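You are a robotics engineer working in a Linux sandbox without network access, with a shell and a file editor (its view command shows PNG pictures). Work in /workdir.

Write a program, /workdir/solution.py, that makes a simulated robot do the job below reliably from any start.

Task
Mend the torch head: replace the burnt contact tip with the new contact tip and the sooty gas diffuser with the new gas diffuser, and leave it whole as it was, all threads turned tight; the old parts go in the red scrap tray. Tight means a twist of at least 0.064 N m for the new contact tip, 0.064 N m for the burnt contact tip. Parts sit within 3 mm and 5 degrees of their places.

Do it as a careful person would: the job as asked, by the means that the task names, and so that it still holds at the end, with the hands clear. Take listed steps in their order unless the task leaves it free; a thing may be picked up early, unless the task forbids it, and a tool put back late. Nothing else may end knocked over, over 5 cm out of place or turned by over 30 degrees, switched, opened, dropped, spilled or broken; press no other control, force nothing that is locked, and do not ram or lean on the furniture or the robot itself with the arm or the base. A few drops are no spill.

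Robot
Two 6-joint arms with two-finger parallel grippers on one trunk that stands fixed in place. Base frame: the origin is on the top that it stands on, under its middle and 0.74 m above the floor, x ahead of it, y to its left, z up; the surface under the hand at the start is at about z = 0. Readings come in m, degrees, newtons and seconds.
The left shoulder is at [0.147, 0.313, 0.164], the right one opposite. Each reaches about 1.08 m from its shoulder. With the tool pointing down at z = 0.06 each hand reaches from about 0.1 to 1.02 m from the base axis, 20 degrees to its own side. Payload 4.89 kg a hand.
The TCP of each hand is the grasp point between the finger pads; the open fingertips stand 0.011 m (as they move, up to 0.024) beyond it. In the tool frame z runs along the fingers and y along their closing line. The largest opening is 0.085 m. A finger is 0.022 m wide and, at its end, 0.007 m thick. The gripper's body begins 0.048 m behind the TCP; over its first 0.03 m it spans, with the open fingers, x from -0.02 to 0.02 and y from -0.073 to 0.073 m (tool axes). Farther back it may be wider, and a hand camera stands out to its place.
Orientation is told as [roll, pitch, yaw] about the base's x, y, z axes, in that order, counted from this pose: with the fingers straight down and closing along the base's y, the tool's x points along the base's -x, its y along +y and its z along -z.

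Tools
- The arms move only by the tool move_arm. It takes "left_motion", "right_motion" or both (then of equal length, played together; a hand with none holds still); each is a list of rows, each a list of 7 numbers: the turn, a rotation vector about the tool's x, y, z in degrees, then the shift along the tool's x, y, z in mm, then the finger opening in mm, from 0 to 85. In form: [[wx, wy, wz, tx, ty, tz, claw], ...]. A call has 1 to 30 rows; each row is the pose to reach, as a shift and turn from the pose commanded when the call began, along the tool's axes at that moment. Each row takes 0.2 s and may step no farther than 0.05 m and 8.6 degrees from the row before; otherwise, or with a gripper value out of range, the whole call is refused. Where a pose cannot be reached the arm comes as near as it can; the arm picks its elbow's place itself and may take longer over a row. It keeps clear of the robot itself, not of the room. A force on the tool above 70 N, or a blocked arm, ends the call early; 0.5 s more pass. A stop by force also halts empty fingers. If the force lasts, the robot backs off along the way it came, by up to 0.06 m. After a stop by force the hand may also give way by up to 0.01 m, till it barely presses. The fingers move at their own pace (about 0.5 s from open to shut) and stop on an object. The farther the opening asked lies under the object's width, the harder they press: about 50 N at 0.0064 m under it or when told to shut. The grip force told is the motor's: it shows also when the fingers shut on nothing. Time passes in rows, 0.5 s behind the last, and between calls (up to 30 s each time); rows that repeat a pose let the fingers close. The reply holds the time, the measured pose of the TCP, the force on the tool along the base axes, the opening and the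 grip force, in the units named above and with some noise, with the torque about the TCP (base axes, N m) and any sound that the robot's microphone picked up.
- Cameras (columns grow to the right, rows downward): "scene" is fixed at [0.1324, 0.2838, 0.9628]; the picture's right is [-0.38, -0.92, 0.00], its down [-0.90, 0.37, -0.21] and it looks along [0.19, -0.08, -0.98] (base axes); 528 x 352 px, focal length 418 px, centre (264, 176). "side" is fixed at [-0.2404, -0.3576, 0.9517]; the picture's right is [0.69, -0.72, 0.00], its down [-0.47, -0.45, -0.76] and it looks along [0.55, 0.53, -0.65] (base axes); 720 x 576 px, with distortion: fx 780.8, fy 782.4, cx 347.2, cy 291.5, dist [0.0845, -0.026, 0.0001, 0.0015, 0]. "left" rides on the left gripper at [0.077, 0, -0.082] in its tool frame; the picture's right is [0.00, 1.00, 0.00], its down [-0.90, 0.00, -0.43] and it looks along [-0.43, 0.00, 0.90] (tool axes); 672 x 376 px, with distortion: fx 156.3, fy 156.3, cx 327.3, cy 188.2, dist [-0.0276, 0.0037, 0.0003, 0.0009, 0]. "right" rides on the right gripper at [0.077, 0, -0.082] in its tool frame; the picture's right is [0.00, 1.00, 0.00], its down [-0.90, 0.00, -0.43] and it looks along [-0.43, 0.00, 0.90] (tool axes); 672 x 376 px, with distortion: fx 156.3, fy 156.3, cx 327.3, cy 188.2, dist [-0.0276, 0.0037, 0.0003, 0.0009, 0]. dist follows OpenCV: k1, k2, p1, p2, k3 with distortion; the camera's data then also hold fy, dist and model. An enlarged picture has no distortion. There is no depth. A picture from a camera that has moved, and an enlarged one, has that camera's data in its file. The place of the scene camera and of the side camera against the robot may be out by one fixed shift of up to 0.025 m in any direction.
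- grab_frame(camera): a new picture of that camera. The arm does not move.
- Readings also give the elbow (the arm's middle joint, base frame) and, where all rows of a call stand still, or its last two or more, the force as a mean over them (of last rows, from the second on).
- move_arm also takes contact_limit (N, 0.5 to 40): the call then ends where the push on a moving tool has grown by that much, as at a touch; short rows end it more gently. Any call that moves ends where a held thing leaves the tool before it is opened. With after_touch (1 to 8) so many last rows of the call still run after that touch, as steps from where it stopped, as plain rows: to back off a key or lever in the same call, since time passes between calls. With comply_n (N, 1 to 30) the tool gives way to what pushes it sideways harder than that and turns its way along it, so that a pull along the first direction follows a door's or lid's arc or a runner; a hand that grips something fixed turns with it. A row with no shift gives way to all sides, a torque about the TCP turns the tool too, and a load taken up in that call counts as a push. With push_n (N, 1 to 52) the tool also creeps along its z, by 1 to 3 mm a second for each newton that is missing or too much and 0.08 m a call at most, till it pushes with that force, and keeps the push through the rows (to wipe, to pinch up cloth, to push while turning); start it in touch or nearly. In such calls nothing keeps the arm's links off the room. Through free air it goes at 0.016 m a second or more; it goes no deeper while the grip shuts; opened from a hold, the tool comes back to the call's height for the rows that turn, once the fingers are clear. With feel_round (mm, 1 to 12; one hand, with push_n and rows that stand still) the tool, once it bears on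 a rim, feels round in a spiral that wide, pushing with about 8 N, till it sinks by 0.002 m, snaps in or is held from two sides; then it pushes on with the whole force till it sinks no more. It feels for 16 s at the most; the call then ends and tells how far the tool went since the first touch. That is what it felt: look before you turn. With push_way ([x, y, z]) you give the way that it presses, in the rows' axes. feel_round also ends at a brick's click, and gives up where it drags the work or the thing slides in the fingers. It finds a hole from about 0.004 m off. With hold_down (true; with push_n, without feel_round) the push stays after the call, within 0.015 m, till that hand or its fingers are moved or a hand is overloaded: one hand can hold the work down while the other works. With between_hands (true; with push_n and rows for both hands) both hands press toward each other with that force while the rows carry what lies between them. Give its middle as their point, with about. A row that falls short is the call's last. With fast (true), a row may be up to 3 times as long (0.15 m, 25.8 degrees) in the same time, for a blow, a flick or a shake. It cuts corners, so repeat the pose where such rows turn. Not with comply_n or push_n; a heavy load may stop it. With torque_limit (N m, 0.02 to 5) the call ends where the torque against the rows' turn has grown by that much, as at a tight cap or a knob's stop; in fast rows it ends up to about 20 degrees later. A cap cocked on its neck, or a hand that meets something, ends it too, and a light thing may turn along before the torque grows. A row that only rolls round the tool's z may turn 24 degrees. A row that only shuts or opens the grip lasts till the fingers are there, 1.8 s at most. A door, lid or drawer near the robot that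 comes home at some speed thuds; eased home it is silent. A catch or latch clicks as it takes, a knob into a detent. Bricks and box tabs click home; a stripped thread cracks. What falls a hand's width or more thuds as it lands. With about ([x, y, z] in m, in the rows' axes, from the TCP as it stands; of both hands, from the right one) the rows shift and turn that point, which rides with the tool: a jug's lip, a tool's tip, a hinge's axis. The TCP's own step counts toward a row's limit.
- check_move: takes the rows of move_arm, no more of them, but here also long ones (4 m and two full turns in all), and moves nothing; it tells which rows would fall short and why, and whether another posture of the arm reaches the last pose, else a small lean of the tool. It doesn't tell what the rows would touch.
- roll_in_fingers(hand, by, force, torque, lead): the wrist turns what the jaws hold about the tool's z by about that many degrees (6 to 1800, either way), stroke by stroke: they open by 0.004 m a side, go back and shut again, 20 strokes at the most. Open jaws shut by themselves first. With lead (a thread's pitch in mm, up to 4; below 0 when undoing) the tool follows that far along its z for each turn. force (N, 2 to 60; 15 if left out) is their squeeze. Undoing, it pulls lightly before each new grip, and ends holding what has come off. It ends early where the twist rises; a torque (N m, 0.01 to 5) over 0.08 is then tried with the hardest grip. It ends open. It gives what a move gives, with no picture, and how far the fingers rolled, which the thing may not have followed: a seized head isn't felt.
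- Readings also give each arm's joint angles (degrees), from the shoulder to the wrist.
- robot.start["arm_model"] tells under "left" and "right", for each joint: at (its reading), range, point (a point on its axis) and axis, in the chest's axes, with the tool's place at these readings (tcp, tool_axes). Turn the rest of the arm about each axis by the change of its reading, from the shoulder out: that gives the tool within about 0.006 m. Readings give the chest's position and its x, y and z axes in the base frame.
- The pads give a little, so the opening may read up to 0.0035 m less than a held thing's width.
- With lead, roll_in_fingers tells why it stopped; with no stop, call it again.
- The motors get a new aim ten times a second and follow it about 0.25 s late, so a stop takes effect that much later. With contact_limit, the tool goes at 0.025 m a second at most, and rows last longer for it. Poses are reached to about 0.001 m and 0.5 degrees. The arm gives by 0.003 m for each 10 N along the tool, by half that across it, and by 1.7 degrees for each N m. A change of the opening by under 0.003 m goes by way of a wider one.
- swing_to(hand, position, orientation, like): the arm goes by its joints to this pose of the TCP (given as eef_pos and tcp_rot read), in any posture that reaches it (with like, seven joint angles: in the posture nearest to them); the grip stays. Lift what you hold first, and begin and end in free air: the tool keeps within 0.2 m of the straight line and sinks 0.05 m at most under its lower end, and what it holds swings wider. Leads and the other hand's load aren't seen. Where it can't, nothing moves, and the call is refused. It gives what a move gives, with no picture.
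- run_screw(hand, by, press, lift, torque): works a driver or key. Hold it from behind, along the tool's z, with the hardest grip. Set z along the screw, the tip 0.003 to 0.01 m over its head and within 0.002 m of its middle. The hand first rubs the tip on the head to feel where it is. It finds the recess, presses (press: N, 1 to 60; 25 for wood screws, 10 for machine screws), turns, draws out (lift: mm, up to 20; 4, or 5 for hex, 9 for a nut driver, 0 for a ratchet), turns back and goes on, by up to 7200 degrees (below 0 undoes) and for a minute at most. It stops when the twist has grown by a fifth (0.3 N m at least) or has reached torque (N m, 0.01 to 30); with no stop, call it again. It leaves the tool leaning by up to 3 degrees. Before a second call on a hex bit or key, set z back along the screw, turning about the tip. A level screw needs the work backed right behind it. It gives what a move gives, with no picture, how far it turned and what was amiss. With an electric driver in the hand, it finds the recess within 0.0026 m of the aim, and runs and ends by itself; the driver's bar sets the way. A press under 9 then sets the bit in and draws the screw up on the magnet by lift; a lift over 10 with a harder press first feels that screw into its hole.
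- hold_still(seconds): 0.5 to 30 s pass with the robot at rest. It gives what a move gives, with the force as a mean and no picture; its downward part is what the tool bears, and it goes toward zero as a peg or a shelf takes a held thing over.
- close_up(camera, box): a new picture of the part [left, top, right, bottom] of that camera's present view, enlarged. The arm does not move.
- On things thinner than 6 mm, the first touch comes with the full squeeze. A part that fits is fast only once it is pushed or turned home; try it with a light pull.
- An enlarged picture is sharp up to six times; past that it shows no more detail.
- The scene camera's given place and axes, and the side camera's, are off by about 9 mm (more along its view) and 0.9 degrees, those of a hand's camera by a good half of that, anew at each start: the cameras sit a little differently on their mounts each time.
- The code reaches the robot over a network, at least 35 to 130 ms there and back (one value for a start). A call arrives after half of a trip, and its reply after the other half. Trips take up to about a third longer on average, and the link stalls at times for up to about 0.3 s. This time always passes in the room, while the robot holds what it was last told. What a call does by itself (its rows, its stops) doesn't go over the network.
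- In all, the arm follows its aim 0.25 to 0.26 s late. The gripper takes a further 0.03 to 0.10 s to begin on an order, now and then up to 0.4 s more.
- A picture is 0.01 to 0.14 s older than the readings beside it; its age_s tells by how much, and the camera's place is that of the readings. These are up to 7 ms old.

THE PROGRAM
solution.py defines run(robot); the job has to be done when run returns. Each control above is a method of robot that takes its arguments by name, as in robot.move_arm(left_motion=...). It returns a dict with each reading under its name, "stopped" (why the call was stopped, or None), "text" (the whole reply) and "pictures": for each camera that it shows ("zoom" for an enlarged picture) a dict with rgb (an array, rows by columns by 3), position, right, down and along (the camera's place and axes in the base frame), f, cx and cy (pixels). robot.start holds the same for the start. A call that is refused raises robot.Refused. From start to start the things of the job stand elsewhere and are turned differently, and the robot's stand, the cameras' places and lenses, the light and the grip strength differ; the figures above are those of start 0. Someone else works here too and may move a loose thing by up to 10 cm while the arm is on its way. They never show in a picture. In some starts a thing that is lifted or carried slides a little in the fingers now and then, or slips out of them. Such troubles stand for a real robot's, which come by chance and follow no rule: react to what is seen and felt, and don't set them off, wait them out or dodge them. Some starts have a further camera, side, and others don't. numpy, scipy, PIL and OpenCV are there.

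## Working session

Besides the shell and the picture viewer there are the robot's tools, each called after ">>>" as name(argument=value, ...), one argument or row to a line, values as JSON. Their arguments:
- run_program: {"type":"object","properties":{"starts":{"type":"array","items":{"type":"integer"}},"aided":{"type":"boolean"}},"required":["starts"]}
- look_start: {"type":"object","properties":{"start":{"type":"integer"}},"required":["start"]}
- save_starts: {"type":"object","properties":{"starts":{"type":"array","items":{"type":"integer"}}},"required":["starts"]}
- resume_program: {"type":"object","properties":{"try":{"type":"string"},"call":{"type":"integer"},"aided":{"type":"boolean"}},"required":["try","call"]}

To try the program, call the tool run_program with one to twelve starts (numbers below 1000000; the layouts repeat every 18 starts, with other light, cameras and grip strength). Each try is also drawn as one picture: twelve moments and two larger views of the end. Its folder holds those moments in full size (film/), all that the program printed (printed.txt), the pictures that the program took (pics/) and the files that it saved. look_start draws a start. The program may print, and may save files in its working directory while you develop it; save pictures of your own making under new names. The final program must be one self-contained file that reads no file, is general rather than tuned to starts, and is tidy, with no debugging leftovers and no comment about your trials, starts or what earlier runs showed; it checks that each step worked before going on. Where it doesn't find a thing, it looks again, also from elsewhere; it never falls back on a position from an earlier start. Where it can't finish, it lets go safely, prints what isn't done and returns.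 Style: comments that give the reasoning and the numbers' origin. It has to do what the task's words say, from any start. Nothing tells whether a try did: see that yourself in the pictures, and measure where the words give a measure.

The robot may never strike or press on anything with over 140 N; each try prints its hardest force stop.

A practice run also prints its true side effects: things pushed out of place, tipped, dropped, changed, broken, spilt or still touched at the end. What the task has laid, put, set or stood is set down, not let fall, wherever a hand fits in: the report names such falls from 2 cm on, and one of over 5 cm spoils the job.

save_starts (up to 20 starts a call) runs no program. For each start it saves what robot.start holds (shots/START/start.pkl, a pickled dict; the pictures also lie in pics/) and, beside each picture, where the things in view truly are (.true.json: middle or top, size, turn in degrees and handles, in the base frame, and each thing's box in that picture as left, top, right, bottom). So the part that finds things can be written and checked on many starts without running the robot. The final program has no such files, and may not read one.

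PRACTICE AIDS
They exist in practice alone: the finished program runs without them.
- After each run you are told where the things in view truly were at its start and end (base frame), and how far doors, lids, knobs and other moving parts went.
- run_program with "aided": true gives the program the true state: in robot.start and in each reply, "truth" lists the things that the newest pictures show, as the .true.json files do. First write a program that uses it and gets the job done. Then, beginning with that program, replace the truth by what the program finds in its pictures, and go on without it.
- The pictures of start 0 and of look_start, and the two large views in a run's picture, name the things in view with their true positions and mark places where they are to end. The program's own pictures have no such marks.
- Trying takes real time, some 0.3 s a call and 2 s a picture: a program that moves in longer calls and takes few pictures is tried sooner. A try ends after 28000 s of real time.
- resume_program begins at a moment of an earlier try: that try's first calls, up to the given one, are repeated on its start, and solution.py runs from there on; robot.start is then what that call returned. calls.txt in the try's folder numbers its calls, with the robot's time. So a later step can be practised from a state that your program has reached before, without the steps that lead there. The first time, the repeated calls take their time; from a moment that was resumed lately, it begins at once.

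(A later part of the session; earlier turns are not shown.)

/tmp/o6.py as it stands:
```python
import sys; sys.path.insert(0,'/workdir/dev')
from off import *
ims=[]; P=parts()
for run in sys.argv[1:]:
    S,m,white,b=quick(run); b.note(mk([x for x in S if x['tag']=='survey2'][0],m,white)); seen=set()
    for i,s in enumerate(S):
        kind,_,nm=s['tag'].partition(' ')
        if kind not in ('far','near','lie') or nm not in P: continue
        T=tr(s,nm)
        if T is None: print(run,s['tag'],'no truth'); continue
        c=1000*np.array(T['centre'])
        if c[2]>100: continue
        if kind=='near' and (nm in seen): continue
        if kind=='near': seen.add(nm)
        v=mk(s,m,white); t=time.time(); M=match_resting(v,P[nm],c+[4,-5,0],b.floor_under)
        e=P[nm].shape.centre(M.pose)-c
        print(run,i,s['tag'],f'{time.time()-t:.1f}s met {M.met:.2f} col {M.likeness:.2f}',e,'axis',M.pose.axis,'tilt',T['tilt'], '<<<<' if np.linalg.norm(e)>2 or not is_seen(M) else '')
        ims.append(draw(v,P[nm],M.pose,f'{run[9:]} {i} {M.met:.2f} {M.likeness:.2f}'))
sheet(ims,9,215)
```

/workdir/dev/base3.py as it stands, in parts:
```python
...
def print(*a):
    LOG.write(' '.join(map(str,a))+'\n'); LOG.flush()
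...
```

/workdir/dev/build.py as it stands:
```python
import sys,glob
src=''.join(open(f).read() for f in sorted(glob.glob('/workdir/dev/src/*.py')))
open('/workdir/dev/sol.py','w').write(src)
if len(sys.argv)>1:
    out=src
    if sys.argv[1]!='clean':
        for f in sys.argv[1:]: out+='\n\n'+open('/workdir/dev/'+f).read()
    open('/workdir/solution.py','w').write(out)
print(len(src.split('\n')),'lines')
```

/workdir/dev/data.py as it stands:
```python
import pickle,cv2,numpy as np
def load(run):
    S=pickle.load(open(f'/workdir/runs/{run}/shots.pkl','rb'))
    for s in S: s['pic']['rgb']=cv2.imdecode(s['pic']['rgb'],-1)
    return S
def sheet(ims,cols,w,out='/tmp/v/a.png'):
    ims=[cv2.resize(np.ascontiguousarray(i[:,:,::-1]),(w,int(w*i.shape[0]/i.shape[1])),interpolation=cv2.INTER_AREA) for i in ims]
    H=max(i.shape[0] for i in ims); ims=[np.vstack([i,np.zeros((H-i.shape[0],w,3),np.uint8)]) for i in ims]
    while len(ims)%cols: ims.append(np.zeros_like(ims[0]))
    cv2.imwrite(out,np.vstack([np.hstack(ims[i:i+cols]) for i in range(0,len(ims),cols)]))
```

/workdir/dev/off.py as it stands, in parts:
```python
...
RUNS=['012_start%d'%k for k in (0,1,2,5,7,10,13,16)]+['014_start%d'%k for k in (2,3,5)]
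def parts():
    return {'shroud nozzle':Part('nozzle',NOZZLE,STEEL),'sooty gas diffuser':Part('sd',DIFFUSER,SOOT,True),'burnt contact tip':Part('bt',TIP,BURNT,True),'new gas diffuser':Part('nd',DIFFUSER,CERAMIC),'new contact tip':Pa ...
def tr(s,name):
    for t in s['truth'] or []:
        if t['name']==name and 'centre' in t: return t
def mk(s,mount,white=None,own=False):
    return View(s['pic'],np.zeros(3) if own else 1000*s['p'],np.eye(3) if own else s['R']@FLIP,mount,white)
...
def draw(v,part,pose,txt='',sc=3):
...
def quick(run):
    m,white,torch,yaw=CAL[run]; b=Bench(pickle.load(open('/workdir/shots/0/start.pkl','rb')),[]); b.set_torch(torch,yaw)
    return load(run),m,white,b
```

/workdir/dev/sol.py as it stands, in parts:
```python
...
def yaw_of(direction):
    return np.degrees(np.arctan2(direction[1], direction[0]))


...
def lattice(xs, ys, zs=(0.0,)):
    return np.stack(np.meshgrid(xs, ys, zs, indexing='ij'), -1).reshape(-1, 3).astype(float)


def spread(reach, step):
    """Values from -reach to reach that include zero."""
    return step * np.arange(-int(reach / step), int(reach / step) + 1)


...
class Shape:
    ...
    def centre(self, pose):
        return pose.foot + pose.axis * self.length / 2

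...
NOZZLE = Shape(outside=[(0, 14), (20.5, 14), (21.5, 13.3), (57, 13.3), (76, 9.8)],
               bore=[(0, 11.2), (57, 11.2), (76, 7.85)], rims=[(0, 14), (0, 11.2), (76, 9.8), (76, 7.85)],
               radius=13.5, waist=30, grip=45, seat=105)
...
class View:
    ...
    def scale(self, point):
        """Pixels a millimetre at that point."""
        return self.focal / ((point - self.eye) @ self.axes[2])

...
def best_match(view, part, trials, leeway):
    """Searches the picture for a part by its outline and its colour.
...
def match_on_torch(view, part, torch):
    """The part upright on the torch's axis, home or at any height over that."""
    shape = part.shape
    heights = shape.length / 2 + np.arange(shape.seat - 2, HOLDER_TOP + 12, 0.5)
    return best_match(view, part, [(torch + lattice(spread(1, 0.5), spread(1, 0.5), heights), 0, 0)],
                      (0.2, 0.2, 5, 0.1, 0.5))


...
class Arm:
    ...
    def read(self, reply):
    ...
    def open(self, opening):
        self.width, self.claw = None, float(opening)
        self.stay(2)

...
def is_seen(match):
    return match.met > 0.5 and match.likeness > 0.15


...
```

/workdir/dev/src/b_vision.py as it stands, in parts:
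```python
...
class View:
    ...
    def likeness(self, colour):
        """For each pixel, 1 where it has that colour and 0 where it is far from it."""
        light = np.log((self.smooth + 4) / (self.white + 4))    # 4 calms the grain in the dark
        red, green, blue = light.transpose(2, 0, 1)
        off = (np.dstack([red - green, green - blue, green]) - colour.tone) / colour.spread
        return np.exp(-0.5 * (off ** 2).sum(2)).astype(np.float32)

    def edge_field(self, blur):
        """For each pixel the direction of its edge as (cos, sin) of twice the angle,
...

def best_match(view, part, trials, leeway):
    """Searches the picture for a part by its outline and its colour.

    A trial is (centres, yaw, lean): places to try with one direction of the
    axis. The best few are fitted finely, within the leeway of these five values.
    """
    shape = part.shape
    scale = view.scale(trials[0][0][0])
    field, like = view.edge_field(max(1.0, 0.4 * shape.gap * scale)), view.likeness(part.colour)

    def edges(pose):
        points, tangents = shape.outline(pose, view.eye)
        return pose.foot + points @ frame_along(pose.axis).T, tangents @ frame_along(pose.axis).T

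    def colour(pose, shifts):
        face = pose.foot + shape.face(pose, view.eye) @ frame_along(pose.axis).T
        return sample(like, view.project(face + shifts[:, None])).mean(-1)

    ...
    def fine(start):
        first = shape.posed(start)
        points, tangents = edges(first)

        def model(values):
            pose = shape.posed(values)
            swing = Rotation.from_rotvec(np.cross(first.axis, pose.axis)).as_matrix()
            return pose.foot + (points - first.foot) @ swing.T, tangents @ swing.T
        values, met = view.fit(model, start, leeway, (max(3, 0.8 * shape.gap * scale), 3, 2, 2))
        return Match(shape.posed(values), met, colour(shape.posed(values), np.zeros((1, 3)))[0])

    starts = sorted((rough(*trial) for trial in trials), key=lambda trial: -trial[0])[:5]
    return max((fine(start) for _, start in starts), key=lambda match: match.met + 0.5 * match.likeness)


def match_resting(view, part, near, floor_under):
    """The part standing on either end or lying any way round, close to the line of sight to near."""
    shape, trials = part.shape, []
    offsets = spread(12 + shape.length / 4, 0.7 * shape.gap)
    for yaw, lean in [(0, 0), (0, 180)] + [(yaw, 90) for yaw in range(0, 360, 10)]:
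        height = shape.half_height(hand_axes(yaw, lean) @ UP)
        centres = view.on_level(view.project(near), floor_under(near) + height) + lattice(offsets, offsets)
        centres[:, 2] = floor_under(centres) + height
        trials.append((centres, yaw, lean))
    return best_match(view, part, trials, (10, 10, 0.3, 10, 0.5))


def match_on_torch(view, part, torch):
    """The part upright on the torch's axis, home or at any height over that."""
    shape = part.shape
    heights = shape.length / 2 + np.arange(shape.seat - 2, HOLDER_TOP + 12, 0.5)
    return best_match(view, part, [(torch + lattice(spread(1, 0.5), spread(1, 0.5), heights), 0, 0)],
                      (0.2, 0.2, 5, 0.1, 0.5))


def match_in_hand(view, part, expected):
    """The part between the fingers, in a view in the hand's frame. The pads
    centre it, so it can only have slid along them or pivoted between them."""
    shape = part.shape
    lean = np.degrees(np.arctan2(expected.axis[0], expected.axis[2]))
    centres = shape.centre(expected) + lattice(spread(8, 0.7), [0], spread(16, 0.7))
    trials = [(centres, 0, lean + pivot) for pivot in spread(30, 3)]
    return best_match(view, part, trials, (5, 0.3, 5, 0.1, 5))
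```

View /tmp/v/a.png

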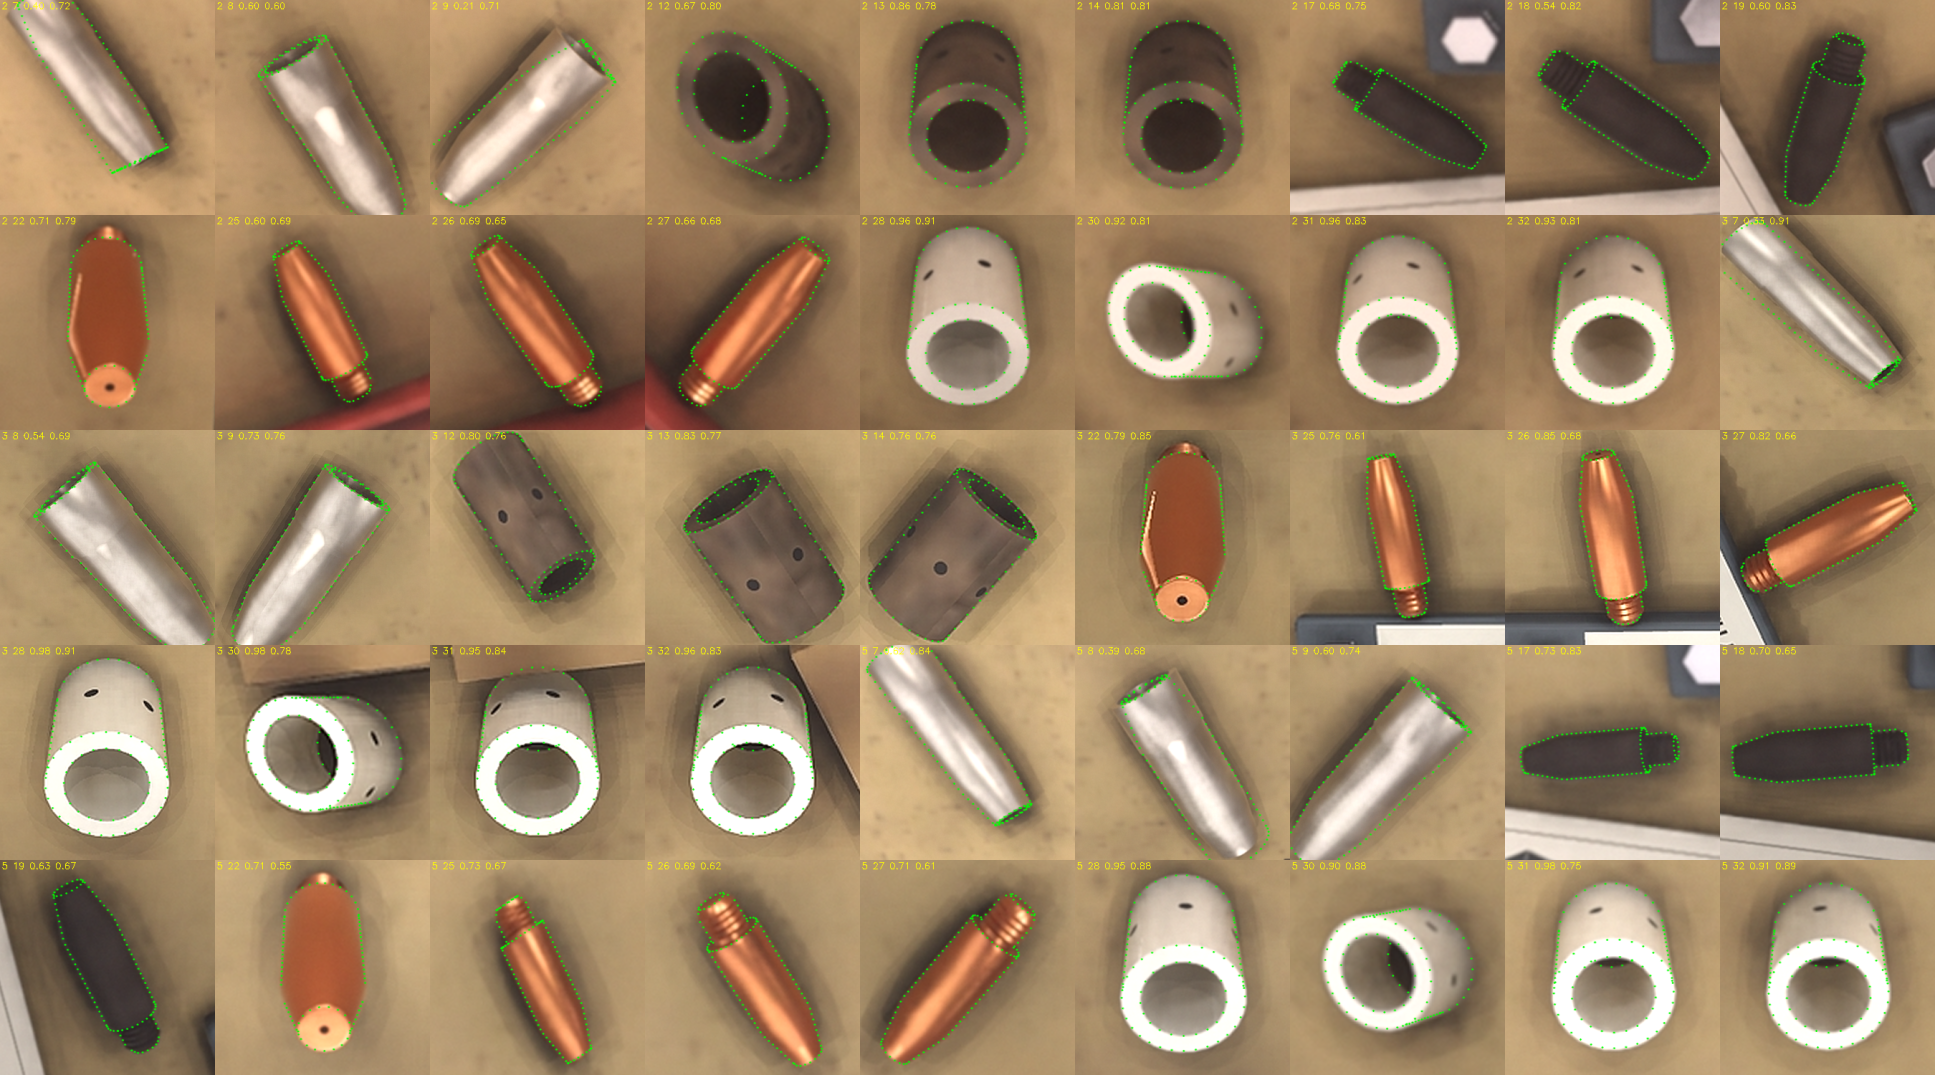

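```bash
cd /workdir; cat > /tmp/o7.py <<'EOF'
import sys; sys.path.insert(0,'/workdir/dev')
from off import *
ims=[]; P=parts(); nm='shroud nozzle'
for run in ['014_start2','014_start3','014_start5']:
    S,m,white,b=quick(run)
    for i,s in enumerate(S):
        kind,_,n=s['tag'].partition(' ')
        if kind not in ('far','lie') or n!=nm: continue
        T=tr(s,nm); c=1000*np.array(T['centre']); v=mk(s,m,white)
        yaw={'014_start2':27.5,'014_start3':38,'014_start5':29}[run]
        out=[]
        for y in (yaw,yaw+180):
            M=best_match(v,P[nm],[(c+lattice(spread(4,.5),spread(4,.5)),y+d,90) for d in (-2,-1,0,1,2)],(10,10,.3,10,.5))
            out.append(M); ims.append(draw(v,P[nm],M.pose,f'{run[9:]} {i} {M.met:.2f} {M.likeness:.2f}'))
        print(run,i,kind,'scale %.1f'%v.scale(c),[(round(M.met,2),round(float(M.likeness),2),(NOZZLE.centre(M.pose)-c).round(1)) for M in out])
sheet(ims,6,300)
EOF
rm -f /tmp/v/a.png; python3 /tmp/o7.py
```

```text
014_start2 7 far scale 2.2 [(np.float32(0.61), 0.74, array([ 0.2,  0.4, -0.1])), (np.float32(0.42), 0.72, array([-0.7, -0.3,  0. ]))]
014_start2 8 lie scale 3.4 [(np.float32(0.38), 0.59, array([-1.5,  2.3, -0. ])), (np.float32(0.37), 0.58, array([ 0.7,  0.2, -0. ]))]
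014_start2 9 lie scale 3.3 [(np.float32(0.54), 0.73, array([-0.3, -0.5, -0.2])), (np.float32(0.37), 0.69, array([ 0.4, -0.2,  0. ]))]
014_start3 7 far scale 2.2 [(np.float32(0.78), 0.73, array([-0. , -0.2, -0.1])), (np.float32(0.31), 0.9, array([ 2.4, -2.7,  0. ]))]
014_start3 8 lie scale 3.4 [(np.float32(0.74), 0.72, array([ 0.1, -0.5,  0.1])), (np.float32(0.49), 0.71, array([ 0.6, -0.2,  0. ]))]
014_start3 9 lie scale 3.3 [(np.float32(0.71), 0.76, array([-0. , -0.3,  0. ])), (np.float32(0.38), 0.77, array([-0.3, -0.6,  0. ]))]
014_start5 7 far scale 2.2 [(np.float32(0.63), 0.84, array([-1.4,  0.9, -0. ])), (np.float32(0.38), 0.88, array([-0.8,  1.4,  0. ]))]
014_start5 8 lie scale 3.3 [(np.float32(0.63), 0.68, array([-0.6, -0. , -0.1])), (np.float32(0.41), 0.68, array([-0. ,  0.3,  0. ]))]
014_start5 9 lie scale 3.3 [(np.float32(0.6), 0.74, array([-0.1,  0.1, -0.1])), (np.float32(0.38), 0.77, array([0.3, 0.3, 0. ]))]
```

View /tmp/v/a.png

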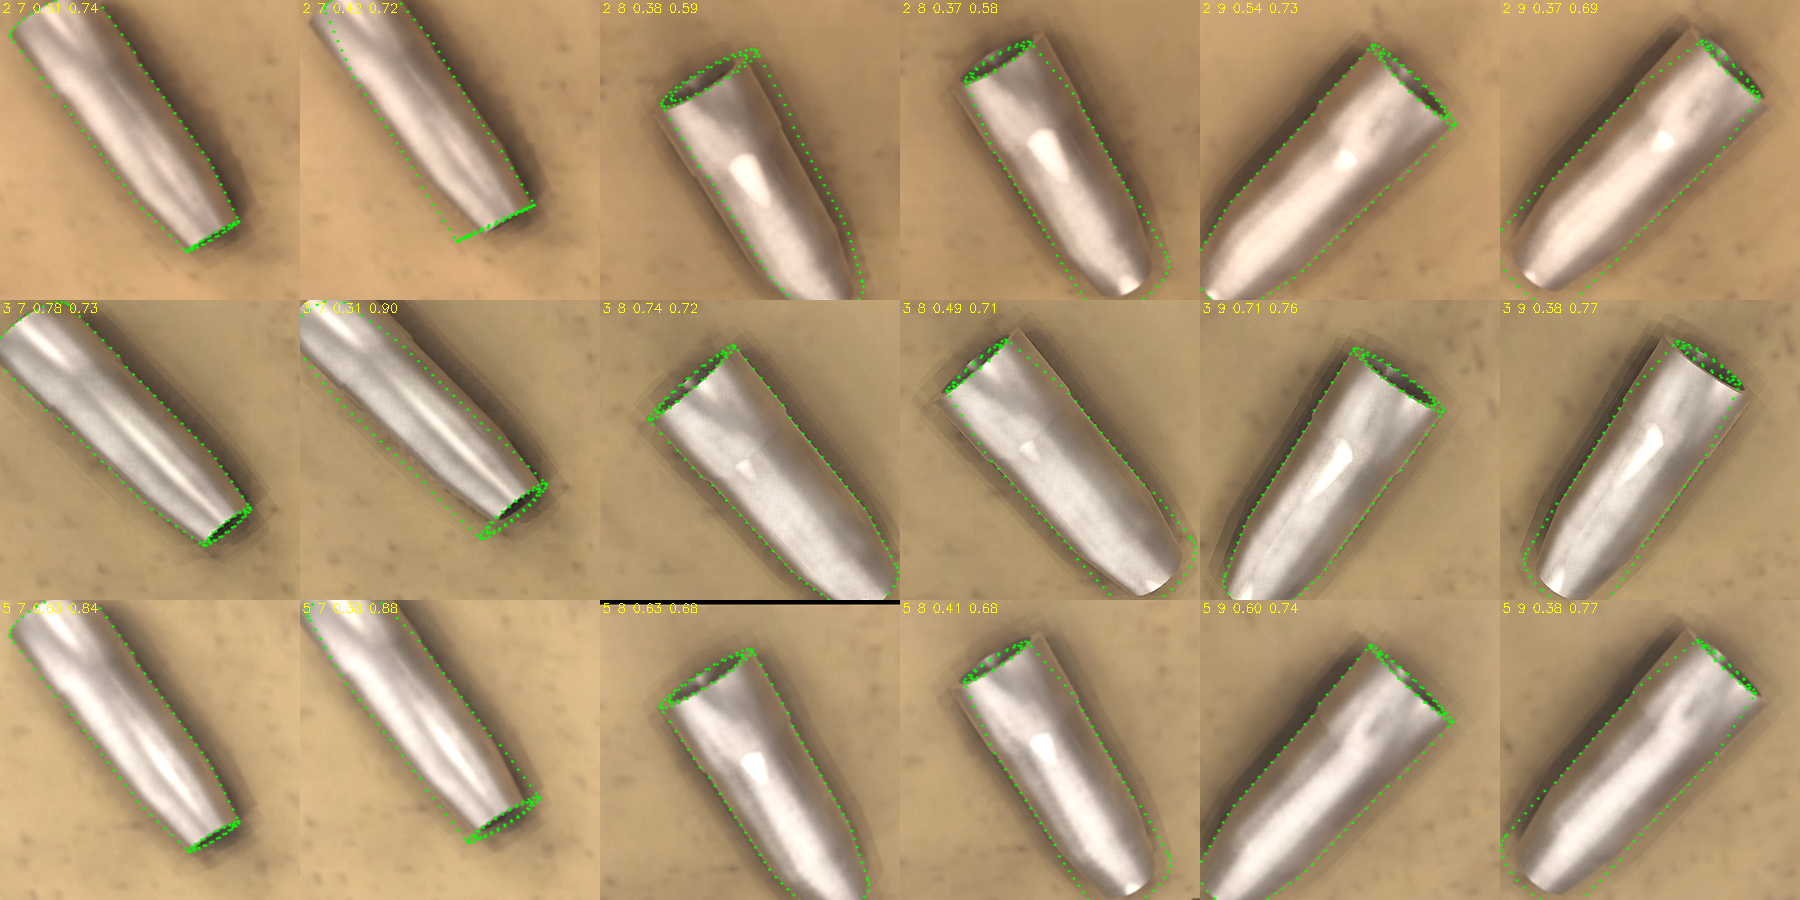

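```bash
cd /workdir; python3 - <<'EOF'
import re
p='dev/src/b_vision.py'; s=open(p).read()
s=s.replace('''def best_match(view, part, trials, leeway):
    """Searches the picture for a part by its outline and its colour.

    A trial is (centres, yaw, lean): places to try with one direction of the
    axis. The best few are fitted finely, within the leeway of these five values.
    """
    shape = part.shape
    scale = view.scale(trials[0][0][0])
    field, like = view.edge_field(max(1.0, 0.4 * shape.gap * scale)), view.likeness(part.colour)
''','''def merit(match):
    return match.met + 0.5 * match.likeness


def best_match(view, part, trials, step, leeway):
    """Searches the picture for a part by its outline and its colour.

    A trial is (centres, yaw, lean): places, step apart, to try with one direction
    of the axis. The best few are fitted finely, within the leeway of these five values.
    """
    shape = part.shape
    step *= view.scale(trials[0][0][0])
    field, like = view.edge_field(max(1.0, 0.57 * step)), view.likeness(part.colour)
''')
s=s.replace('(max(3, 0.8 * shape.gap * scale), 3, 2, 2)','(max(3, 1.15 * step), 3, 2, 2)')
s=s.replace("key=lambda match: match.met + 0.5 * match.likeness)","key=merit)")
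s=s.replace('''    shape, trials = part.shape, []
    offsets = spread(12 + shape.length / 4, 0.7 * shape.gap)
''','''    shape, trials, leeway = part.shape, [], (10, 10, 0.3, 10, 0.5)
    offsets = spread(12 + shape.length / 4, 0.7 * shape.gap)
''')
s=s.replace('''    return best_match(view, part, trials, (10, 10, 0.3, 10, 0.5))
''','''    first = best_match(view, part, trials, 0.7 * shape.gap, leeway)
    if abs(first.pose.axis[2]) > 0.5:
        return first
    # The flanks of a lying part are faint beside its shadow: it takes a finer
    # search to tell the two apart, and the part's foot from its top.
    centres = shape.centre(first.pose) + lattice(spread(5, 0.5), spread(5, 0.5))
    trials = [(centres, yaw_of(first.pose.axis) + way + turn, 90) for way in (0, 180) for turn in spread(7.5, 1.5)]
    return max(first, best_match(view, part, trials, 0.5, leeway), key=merit)
''')
s=s.replace('''heights), 0, 0)],
                      (0.2, 0.2, 5, 0.1, 0.5))''','''heights), 0, 0)],
                      0.5, (0.2, 0.2, 5, 0.1, 0.5))''')
s=s.replace("return best_match(view, part, trials, (5, 0.3, 5, 0.1, 5))","return best_match(view, part, trials, 0.7, (5, 0.3, 5, 0.1, 5))")
open(p,'w').write(s)
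EOF
python3 dev/build.py; time python3 /tmp/o6.py 014_start2 014_start3 014_start5 2>&1 | grep -E "tilt 90|<<<"
```

```text
1455 lines
014_start2 7 far shroud nozzle 1.5s met 0.61 col 0.74 [ 0.17  0.18 -0.53] axis [0.88 0.47 0.  ] tilt 90 
014_start2 8 lie shroud nozzle 1.4s met 0.60 col 0.60 [ 0.08 -0.31 -0.79] axis [ 0.88  0.47 -0.  ] tilt 90 
014_start2 9 lie shroud nozzle 1.5s met 0.55 col 0.73 [-0.31 -0.38 -0.66] axis [ 0.88  0.47 -0.  ] tilt 90 
014_start2 17 far burnt contact tip 3.1s met 0.68 col 0.75 [-0.47 -0.33 -0.03] axis [0.59 0.81 0.  ] tilt 90 
014_start2 18 lie burnt contact tip 2.9s met 0.55 col 0.82 [-0.19 -0.12 -0.2 ] axis [ 0.6  0.8 -0. ] tilt 90 
014_start2 19 lie burnt contact tip 3.1s met 0.60 col 0.83 [-0.34 -0.19 -0.08] axis [ 0.59  0.81 -0.  ] tilt 90 
014_start2 25 far new contact tip 2.6s met 0.60 col 0.69 [ 0.49  0.24 -0.04] axis [-0.85 -0.52  0.  ] tilt 90 
014_start2 26 lie new contact tip 2.9s met 0.69 col 0.65 [ 0.14  0.49 -0.09] axis [-0.85 -0.53  0.  ] tilt 90 
014_start2 27 lie new contact tip 3.2s met 0.67 col 0.68 [ 0.42  0.36 -0.15] axis [-0.85 -0.53  0.  ] tilt 90 
014_start3 7 far shroud nozzle 1.3s met 0.77 col 0.73 [ 0.01 -0.43 -0.54] axis [ 0.8   0.61 -0.  ] tilt 90 
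014_start3 8 lie shroud nozzle 1.4s met 0.74 col 0.69 [ 0.19 -0.53 -0.21] axis [0.79 0.61 0.  ] tilt 90 
014_start3 9 lie shroud nozzle 1.3s met 0.74 col 0.76 [ 0.02 -0.24 -0.3 ] axis [0.79 0.61 0.  ] tilt 90 
014_start3 12 far sooty gas diffuser 1.0s met 0.81 col 0.76 [-0.42  0.27  0.14] axis [0.86 0.52 0.  ] tilt 90 
014_start3 13 lie sooty gas diffuser 1.0s met 0.83 col 0.77 [-0.36  0.17  0.6 ] axis [-0.86 -0.51  0.  ] tilt 90 
014_start3 14 lie sooty gas diffuser 1.0s met 0.77 col 0.76 [-0.56  0.04  0.45] axis [-0.86 -0.52  0.  ] tilt 90 
014_start3 25 far new contact tip 2.2s met 0.76 col 0.61 [-0.28  0.3  -0.03] axis [-0.99 -0.14  0.  ] tilt 90 
014_start3 26 lie new contact tip 2.2s met 0.85 col 0.68 [-0.01 -0.14  0.11] axis [-0.99 -0.15 -0.  ] tilt 90 
014_start3 27 lie new contact tip 2.4s met 0.82 col 0.66 [ 0.02 -0.17  0.08] axis [-0.99 -0.15  0.  ] tilt 90 
014_start5 7 far shroud nozzle 1.5s met 0.62 col 0.84 [-1.45  0.62 -0.52] axis [ 0.88  0.48 -0.  ] tilt 90 
014_start5 8 lie shroud nozzle 1.3s met 0.66 col 0.68 [-0.52 -0.06 -0.38] axis [0.87 0.48 0.  ] tilt 90 
014_start5 9 lie shroud nozzle 1.6s met 0.61 col 0.74 [-0.08  0.16 -0.53] axis [0.87 0.49 0.  ] tilt 90 
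014_start5 17 far burnt contact tip 2.2s met 0.73 col 0.83 [-0.87 -0.66 -0.06] axis [ 0.07 -1.   -0.  ] tilt 90 
014_start5 18 lie burnt contact tip 2.3s met 0.70 col 0.65 [-0.1  -0.45 -0.31] axis [ 0.07 -1.   -0.  ] tilt 90 
014_start5 19 lie burnt contact tip 2.8s met 0.63 col 0.67 [-0.07 -0.3  -0.11] axis [ 0.07 -1.    0.  ] tilt 90 
014_start5 25 far new contact tip 2.2s met 0.73 col 0.67 [-0.01  1.38 -0.01] axis [ 0.87  0.5  -0.  ] tilt 90 
014_start5 26 lie new contact tip 2.4s met 0.69 col 0.62 [-0.31  0.48 -0.01] axis [ 0.87  0.5  -0.  ] tilt 90 
014_start5 27 lie new contact tip 2.3s met 0.72 col 0.61 [-0.1   0.4  -0.01] axis [ 0.87  0.5  -0.  ] tilt 90 
real	1m17.565s
user	1m18.922s
sys	0m1.755s
```

```bash
cd /workdir; python3 - <<'EOF'
import sys; sys.path.insert(0,'/workdir/dev')
from off import *
for run in ['012_start0','014_start2']:
    S=load(run)
    for i,s in enumerate(S): print(run,i,s['tag'],(1000*s['p']).round(0),s['pic']['rgb'].shape,round(s['pic']['f']), [k for k in s if k not in('pic','p','R','tag','truth')])
EOF
```

```text
012_start0 0 survey [330. 120. 380.] (376, 672, 3) 156 ['op', 'box']
012_start0 1 survey2 [330. 120. 380.] (378, 672, 3) 298 ['op', 'box']
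012_start0 2 far new contact tip [330. 120. 380.] (378, 672, 3) 926 ['op', 'box']
012_start0 3 far new gas diffuser [330. 120. 380.] (378, 672, 3) 920 ['op', 'box']
012_start0 4 cal [384. 195. 232.] (378, 672, 3) 460 ['op', 'box']
012_start0 5 cal [386. 196. 232.] (378, 672, 3) 460 ['op', 'box']
012_start0 6 cal [386. 195. 232.] (378, 672, 3) 459 ['op', 'box']
012_start0 7 near shroud nozzle [385. 194. 200.] (378, 672, 3) 694 ['op', 'box']
012_start0 8 hand shroud nozzle [385. 193. 240.] (378, 672, 3) 458 ['op', 'box']
012_start0 9 hand shroud nozzle [ 411. -159.  240.] (378, 672, 3) 458 ['op', 'box']
012_start0 10 put shroud nozzle [ 410. -158.  240.] (378, 672, 3) 458 ['op', 'box']
012_start0 11 torch old [385. 193. 217.] (378, 672, 3) 694 ['op', 'box']
012_start0 12 near sooty gas diffuser [385. 195. 206.] (378, 672, 3) 699 ['op', 'box']
012_start0 13 hand sooty gas diffuser [385. 194. 240.] (378, 672, 3) 458 ['op', 'box']
012_start0 14 hand sooty gas diffuser [ 248. -100.  239.] (378, 672, 3) 458 ['op', 'box']
012_start0 15 put sooty gas diffuser [251. -98. 241.] (378, 672, 3) 458 ['op', 'box']
012_start0 16 near new gas diffuser [444. 336.  82.] (378, 672, 3) 694 ['op', 'box']
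012_start0 17 hand new gas diffuser [445. 335. 240.] (378, 672, 3) 458 ['op', 'box']
012_start0 18 hand new gas diffuser [384. 195. 240.] (378, 672, 3) 458 ['op', 'box']
012_start0 19 hand new gas diffuser [446. 335. 241.] (378, 672, 3) 458 ['op', 'box']
012_start0 20 put new gas diffuser [444. 337. 239.] (378, 672, 3) 458 ['op', 'box']
012_start0 21 near shroud nozzle [ 409. -160.   94.] (378, 672, 3) 694 ['op', 'box']
012_start0 22 hand shroud nozzle [ 406. -160.  240.] (378, 672, 3) 458 ['op', 'box']
012_start0 23 hand shroud nozzle [387. 193. 238.] (378, 672, 3) 458 ['op', 'box']
012_start0 24 hand shroud nozzle [ 409. -160.  241.] (378, 672, 3) 458 ['op', 'box']
012_start0 25 put shroud nozzle [ 406. -158.  241.] (378, 672, 3) 458 ['op', 'box']
012_start0 26 near new gas diffuser [444. 339.  79.] (378, 672, 3) 696 ['op', 'box']
012_start0 27 hand new gas diffuser [445. 337. 241.] (378, 672, 3) 458 ['op', 'box']
012_start0 28 hand new gas diffuser [383. 196. 240.] (378, 672, 3) 458 ['op', 'box']
012_start0 29 hand new gas diffuser [446. 338. 239.] (378, 672, 3) 458 ['op', 'box']
012_start0 30 put new gas diffuser [444. 336. 240.] (378, 672, 3) 458 ['op', 'box']
012_start0 31 near shroud nozzle [ 406. -157.   96.] (378, 672, 3) 696 ['op', 'box']
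012_start0 32 hand shroud nozzle [ 408. -161.  242.] (378, 672, 3) 458 ['op', 'box']
012_start0 33 hand shroud nozzle [384. 197. 241.] (378, 672, 3) 458 ['op', 'box']
012_start0 34 hand shroud nozzle [ 404. -101.  239.] (378, 672, 3) 458 ['op', 'box']
014_start2 0 survey2 [330. 119. 381.] (378, 672, 3) 298 ['op', 'box']
014_start2 1 cal [385.  26. 289.] (378, 672, 3) 458 ['op', 'box']
014_start2 2 cal [384.  95. 230.] (378, 672, 3) 460 ['op', 'box']
014_start2 3 cal [387.  95. 230.] (378, 672, 3) 460 ['op', 'box']
014_start2 4 cal [385.  95. 230.] (378, 672, 3) 460 ['op', 'box']
014_start2 5 near shroud nozzle [386.  94. 191.] (378, 672, 3) 618 ['op', 'box']
014_start2 6 resurvey [329. 122. 380.] (378, 672, 3) 298 ['op', 'box']
014_start2 7 far shroud nozzle [329. 122. 380.] (378, 672, 3) 898 ['op', 'box']
014_start2 8 lie shroud nozzle [286. -96. 109.] (378, 672, 3) 618 ['op', 'box']
014_start2 9 lie shroud nozzle [283. -96. 111.] (378, 672, 3) 618 ['op', 'box']
014_start2 10 near sooty gas diffuser [383.  94. 197.] (378, 672, 3) 618 ['op', 'box']
014_start2 11 resurvey [327. 121. 381.] (378, 672, 3) 298 ['op', 'box']
014_start2 12 far sooty gas diffuser [327. 121. 381.] (378, 672, 3) 893 ['op', 'box']
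014_start2 13 lie sooty gas diffuser [182.  -7. 110.] (378, 672, 3) 618 ['op', 'box']
014_start2 14 lie sooty gas diffuser [186.  -6. 109.] (378, 672, 3) 618 ['op', 'box']
014_start2 15 torch burnt [384.  95. 211.] (378, 672, 3) 618 ['op', 'box']
014_start2 16 resurvey [329. 121. 382.] (378, 672, 3) 298 ['op', 'box']
014_start2 17 far burnt contact tip [329. 121. 382.] (378, 672, 3) 930 ['op', 'box']
014_start2 18 lie burnt contact tip [483.  30. 110.] (378, 672, 3) 618 ['op', 'box']
014_start2 19 lie burnt contact tip [483.  28. 114.] (378, 672, 3) 618 ['op', 'box']
014_start2 20 torch bare [385.  94. 200.] (378, 672, 3) 772 ['op', 'box']
014_start2 21 torch bare [385.  94. 199.] (378, 672, 3) 778 ['op', 'box']
014_start2 22 near new contact tip [ 428. -126.   76.] (378, 672, 3) 618 ['op', 'box']
014_start2 23 hand new contact tip [383.  95. 200.] (378, 672, 3) 928 ['op', 'box']
014_start2 24 resurvey [331. 120. 379.] (378, 672, 3) 298 ['op', 'box']
014_start2 25 far new contact tip [331. 120. 379.] (378, 672, 3) 924 ['op', 'box']
014_start2 26 lie new contact tip [315. 230. 110.] (378, 672, 3) 618 ['op', 'box']
014_start2 27 lie new contact tip [315. 228. 110.] (378, 672, 3) 618 ['op', 'box']
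014_start2 28 near new gas diffuser [278.  36.  72.] (378, 672, 3) 618 ['op', 'box']
014_start2 29 resurvey [328. 124. 380.] (378, 672, 3) 298 ['op', 'box']
014_start2 30 far new gas diffuser [328. 124. 380.] (378, 672, 3) 890 ['op', 'box']
014_start2 31 lie new gas diffuser [238. -51. 110.] (378, 672, 3) 618 ['op', 'box']
014_start2 32 lie new gas diffuser [239. -51. 110.] (378, 672, 3) 618 ['op', 'box']
```

```bash
cd /workdir; cat > /tmp/o8.py <<'EOF'
import sys; sys.path.insert(0,'/workdir/dev')
from off import *
ims=[]; P=parts()
for run in RUNS:
    S,m,white,b=quick(run)
    for i,s in enumerate(S):
        if np.hypot(*(1000*s['p']-b.torch)[:2])>10 or s['tag'].startswith('hand') or s['tag'].startswith('put'): continue
        if s['tag']=='cal' and S[i+1]['tag']=='cal': continue
        v=mk(s,m,white); out=[]
        for nm,part in P.items():
            M=match_on_torch(v,part,b.torch)
            out.append(f"{part.name[:2]} {M.met:.2f}/{M.likeness:.2f} {M.pose.foot[2]-part.shape.seat:+.1f}"+('*' if is_seen(M) else ' '))
            if is_seen(M): ims.append(draw(v,part,M.pose,f'{run[9:]} {i} {part.name} {M.met:.2f} {M.likeness:.2f}'))
        print(run[9:],i,s['tag'][:11].ljust(11),'z',round(1000*s['p'][2]),' | '.join(out))
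sheet(ims,10,190)
EOF
rm -f /tmp/v/a.png; python3 /tmp/o8.py
```

```text
0 6 cal         z 232 no 0.79/0.69 -0.0* | sd 0.28/0.22 +24.7  | bt 0.32/0.62 +0.8  | nd 0.32/0.34 +27.9  | nt 0.32/0.00 +0.8 
0 7 near shroud z 200 no 0.89/0.60 -0.7* | sd 0.41/0.00 +24.8  | bt 0.20/0.51 +8.7  | nd 0.38/0.91 +25.4  | nt 0.24/0.00 +1.7 
0 11 torch old   z 217 no 0.18/0.56 +20.6  | sd 0.65/0.33 +1.1* | bt 0.61/0.66 -2.0* | nd 0.65/0.00 +1.1  | nt 0.61/0.00 -2.0 
0 12 near sooty  z 206 no 0.21/0.47 +13.6  | sd 0.63/0.38 +0.7* | bt 0.59/0.53 -1.2* | nd 0.63/0.00 +0.7  | nt 0.59/0.00 -1.2 
1 6 cal         z 230 no 0.81/0.68 -0.1* | sd 0.31/0.00 +27.5  | bt 0.22/0.55 +1.7  | nd 0.31/0.30 +27.5  | nt 0.32/0.00 +13.1 
1 7 near shroud z 199 no 0.86/0.62 -0.0* | sd 0.42/0.00 +24.3  | bt 0.26/0.45 +0.8  | nd 0.31/0.86 +26.8  | nt 0.26/0.00 +0.1 
1 11 torch old   z 220 no 0.23/0.51 +31.9  | sd 0.65/0.30 +2.1* | bt 0.62/0.67 -0.9* | nd 0.62/0.00 +1.3  | nt 0.62/0.00 -0.9 
1 12 near sooty  z 207 no 0.17/0.49 +26.6  | sd 0.65/0.32 +0.4* | bt 0.56/0.61 -1.0* | nd 0.65/0.00 +0.4  | nt 0.56/0.00 -1.0 
2 6 cal         z 231 no 0.77/0.77 +0.0* | sd 0.26/0.00 +27.5  | bt 0.17/0.70 +1.4  | nd 0.26/0.36 +27.5  | nt 0.28/0.00 +11.3 
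2 7 near shroud z 200 no 0.75/0.77 -0.6* | sd 0.19/0.01 +24.3  | bt 0.10/0.65 +17.8  | nd 0.22/0.72 +27.6  | nt 0.13/0.00 +10.0 
2 11 torch old   z 221 no 0.15/0.85 +28.0  | sd 0.55/0.30 +0.1* | bt 0.54/0.92 -1.8* | nd 0.55/0.00 +0.1  | nt 0.51/0.00 -1.1 
2 12 near sooty  z 208 no 0.13/0.85 +20.8  | sd 0.57/0.39 +1.3* | bt 0.54/0.84 -1.5* | nd 0.57/0.00 +1.3  | nt 0.54/0.00 -1.5 
5 6 cal         z 229 no 0.81/0.68 +0.4* | sd 0.27/0.00 +27.5  | bt 0.20/0.65 -0.6  | nd 0.22/0.28 +27.0  | nt 0.27/0.00 +13.7 
5 7 near shroud z 200 no 0.80/0.65 +0.2* | sd 0.22/0.11 +22.6  | bt 0.23/0.61 -0.7  | nd 0.28/0.89 +28.3  | nt 0.23/0.00 -0.7 
5 11 torch old   z 221 no 0.19/0.71 +30.7  | sd 0.58/0.36 +1.1* | bt 0.57/0.71 -2.0* | nd 0.56/0.00 +0.3  | nt 0.57/0.00 -2.0 
5 12 near sooty  z 206 no 0.14/0.80 +20.0  | sd 0.59/0.31 +0.6* | bt 0.49/0.74 -1.4  | nd 0.59/0.00 +0.6  | nt 0.49/0.00 -1.4 
7 6 cal         z 230 no 0.85/0.63 -0.2* | sd 0.30/0.25 +21.9  | bt 0.36/0.65 +1.8  | nd 0.26/0.25 +26.3  | nt 0.36/0.00 +1.8 
7 7 near shroud z 200 no 0.84/0.70 -0.8* | sd 0.28/0.00 +26.5  | bt 0.13/0.60 +11.6  | nd 0.34/0.71 +28.6  | nt 0.24/0.00 +0.8 
7 11 torch old   z 220 no 0.19/0.60 +37.2  | sd 0.63/0.41 +1.7* | bt 0.67/0.67 -1.2* | nd 0.63/0.00 +1.7  | nt 0.67/0.00 -1.2 
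7 12 near sooty  z 207 no 0.18/0.61 +26.9  | sd 0.65/0.25 +0.9* | bt 0.62/0.77 -2.1* | nd 0.65/0.00 +0.9  | nt 0.62/0.00 -2.1 
10 6 cal         z 230 no 0.87/0.77 +0.0* | sd 0.25/0.00 +27.0  | bt 0.29/0.77 +1.5  | nd 0.25/0.32 +27.0  | nt 0.30/0.00 +11.0 
10 7 near shroud z 200 no 0.89/0.81 -1.1* | sd 0.22/0.00 +27.9  | bt 0.21/0.59 +1.1  | nd 0.40/0.94 +24.3  | nt 0.21/0.00 -0.1 
10 11 torch old   z 220 no 0.20/0.72 +16.8  | sd 0.69/0.47 +1.6* | bt 0.66/0.59 -1.3* | nd 0.69/0.00 +0.8  | nt 0.66/0.00 -1.3 
10 12 near sooty  z 206 no 0.20/0.70 +13.0  | sd 0.66/0.44 +1.5* | bt 0.62/0.70 -1.7* | nd 0.66/0.00 +1.5  | nt 0.61/0.00 -0.4 
13 6 cal         z 228 no 0.81/0.71 -0.1* | sd 0.23/0.00 +27.5  | bt 0.32/0.64 +12.3  | nd 0.25/0.24 +26.2  | nt 0.31/0.00 +12.3 
13 7 near shroud z 201 no 0.87/0.67 -0.4* | sd 0.29/0.00 +26.7  | bt 0.20/0.75 +0.2  | nd 0.31/0.96 +26.0  | nt 0.20/0.00 +19.1 
13 11 torch old   z 220 no 0.10/0.62 +23.5  | sd 0.62/0.47 +2.3* | bt 0.53/0.63 -1.3* | nd 0.60/0.00 +1.6  | nt 0.53/0.00 -1.3 
13 12 near sooty  z 207 no 0.13/0.55 +16.2  | sd 0.59/0.50 +0.6* | bt 0.59/0.53 -1.4* | nd 0.59/0.00 +0.6  | nt 0.59/0.00 -1.4 
16 6 cal         z 230 no 0.85/0.76 -0.1* | sd 0.32/0.00 +26.8  | bt 0.23/0.70 +2.4  | nd 0.26/0.40 +27.9  | nt 0.29/0.00 +15.4 
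16 7 near shroud z 200 no 0.87/0.68 +0.0* | sd 0.25/0.00 +28.0  | bt 0.22/0.65 +1.3  | nd 0.26/0.88 +28.5  | nt 0.22/0.00 +1.3 
16 11 torch old   z 216 no 0.24/0.48 +15.1  | sd 0.61/0.40 +1.1* | bt 0.58/0.70 -1.7* | nd 0.61/0.00 +1.1  | nt 0.58/0.00 -1.7 
16 12 near sooty  z 206 no 0.24/0.55 +7.5  | sd 0.64/0.38 +1.9* | bt 0.55/0.69 -0.9* | nd 0.64/0.00 +1.9  | nt 0.55/0.00 -0.9 
2 4 cal         z 230 no 0.74/0.72 -0.3* | sd 0.21/0.00 +25.3  | bt 0.27/0.72 +1.3  | nd 0.22/0.25 +25.9  | nt 0.34/0.00 +10.9 
2 5 near shroud z 191 no 0.78/0.92 -1.3* | sd 0.27/0.00 +26.0  | bt 0.14/0.36 +8.1  | nd 0.27/0.78 +27.0  | nt 0.15/0.00 +8.6 
2 10 near sooty  z 197 no 0.13/0.87 +33.5  | sd 0.57/0.27 -1.6* | bt 0.50/0.86 -1.6* | nd 0.57/0.00 -1.6  | nt 0.50/0.00 -1.6 
2 15 torch burnt z 211 no 0.13/0.81 +24.8  | sd 0.30/0.09 -1.3  | bt 0.77/0.90 -1.3* | nd 0.31/0.14 -1.5  | nt 0.77/0.00 -1.3 
2 20 torch bare  z 200 no 0.12/0.66 +10.6  | sd 0.31/0.02 +1.7  | bt 0.19/0.00 -1.8  | nd 0.31/0.06 +1.7  | nt 0.19/0.00 -1.8 
2 21 torch bare  z 199 no 0.07/0.08 +29.1  | sd 0.30/0.03 -1.0  | bt 0.17/0.00 -1.5  | nd 0.30/0.00 -1.0  | nt 0.17/0.00 -1.5 
3 4 cal         z 230 no 0.86/0.65 +0.3* | sd 0.25/0.13 +22.9  | bt 0.33/0.71 +1.8  | nd 0.27/0.23 +27.3  | nt 0.34/0.00 +12.3 
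3 5 near shroud z 191 no 0.92/0.89 +0.6* | sd 0.46/0.00 +25.3  | bt 0.23/0.49 +1.6  | nd 0.46/0.80 +25.3  | nt 0.23/0.00 +1.6 
3 10 near sooty  z 197 no 0.09/0.68 +51.9  | sd 0.64/0.26 +1.8* | bt 0.49/0.74 -0.9  | nd 0.64/0.00 +1.8  | nt 0.61/0.00 +0.2 
3 15 torch burnt z 210 no 0.23/0.35 +34.8  | sd 0.36/0.03 -1.6  | bt 0.85/0.75 +1.2* | nd 0.36/0.08 -1.6  | nt 0.85/0.00 +1.2 
3 18 lie burnt c z 132 no 0.12/0.36 +44.4  | sd 0.21/0.00 -1.9  | bt 0.50/0.12 +5.3  | nd 0.21/0.00 -1.9  | nt 0.37/0.00 +4.9 
3 19 lie burnt c z 133 no 0.19/0.00 -3.5  | sd 0.25/0.00 -2.0  | bt 0.37/0.32 +4.7  | nd 0.25/0.00 -2.0  | nt 0.37/0.00 +4.7 
3 20 torch bare  z 201 no 0.18/0.22 +11.3  | sd 0.24/0.06 -0.6  | bt 0.64/0.66 +3.5* | nd 0.33/0.13 -2.1  | nt 0.64/0.00 +3.5 
3 21 torch bare  z 201 no 0.08/0.09 +12.7  | sd 0.25/0.01 +1.2  | bt 0.65/0.42 +3.7* | nd 0.31/0.00 -1.7  | nt 0.65/0.00 +3.7 
5 4 cal         z 230 no 0.82/0.70 -0.2* | sd 0.26/0.00 +26.9  | bt 0.28/0.66 +0.3  | nd 0.26/0.31 +26.9  | nt 0.28/0.00 +0.3 
5 5 near shroud z 189 no 0.79/0.81 -0.4* | sd 0.27/0.17 +22.6  | bt 0.21/0.54 -1.1  | nd 0.29/0.85 +27.0  | nt 0.18/0.00 +8.2 
5 10 near sooty  z 197 no 0.14/0.82 +12.3  | sd 0.59/0.31 +0.7* | bt 0.51/0.70 -1.7* | nd 0.59/0.00 +0.7  | nt 0.51/0.00 -1.7 
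5 13 lie sooty g z 129 no 0.04/0.26 +50.8  | sd 0.27/0.00 +0.5  | bt 0.29/0.58 -1.4  | nd 0.27/0.00 +0.5  | nt 0.46/0.00 -0.4 
5 14 lie sooty g z 129 no 0.12/0.00 +3.1  | sd 0.19/0.00 -1.5  | bt 0.31/0.21 -1.8  | nd 0.19/0.00 -1.5  | nt 0.31/0.00 -1.8 
5 15 torch burnt z 210 no 0.18/0.86 +34.6  | sd 0.40/0.01 +0.7  | bt 0.80/0.80 -1.5* | nd 0.40/0.12 +0.7  | nt 0.80/0.00 -1.5 
5 20 torch bare  z 199 no 0.17/0.71 +11.8  | sd 0.22/0.02 +0.0  | bt 0.27/0.09 -1.9  | nd 0.19/0.08 -1.8  | nt 0.22/0.00 -1.7 
5 21 torch bare  z 200 no 0.11/0.05 -2.1  | sd 0.27/0.00 -1.2  | bt 0.15/0.00 +0.3  | nd 0.27/0.00 -1.2  | nt 0.15/0.00 +0.3 
```

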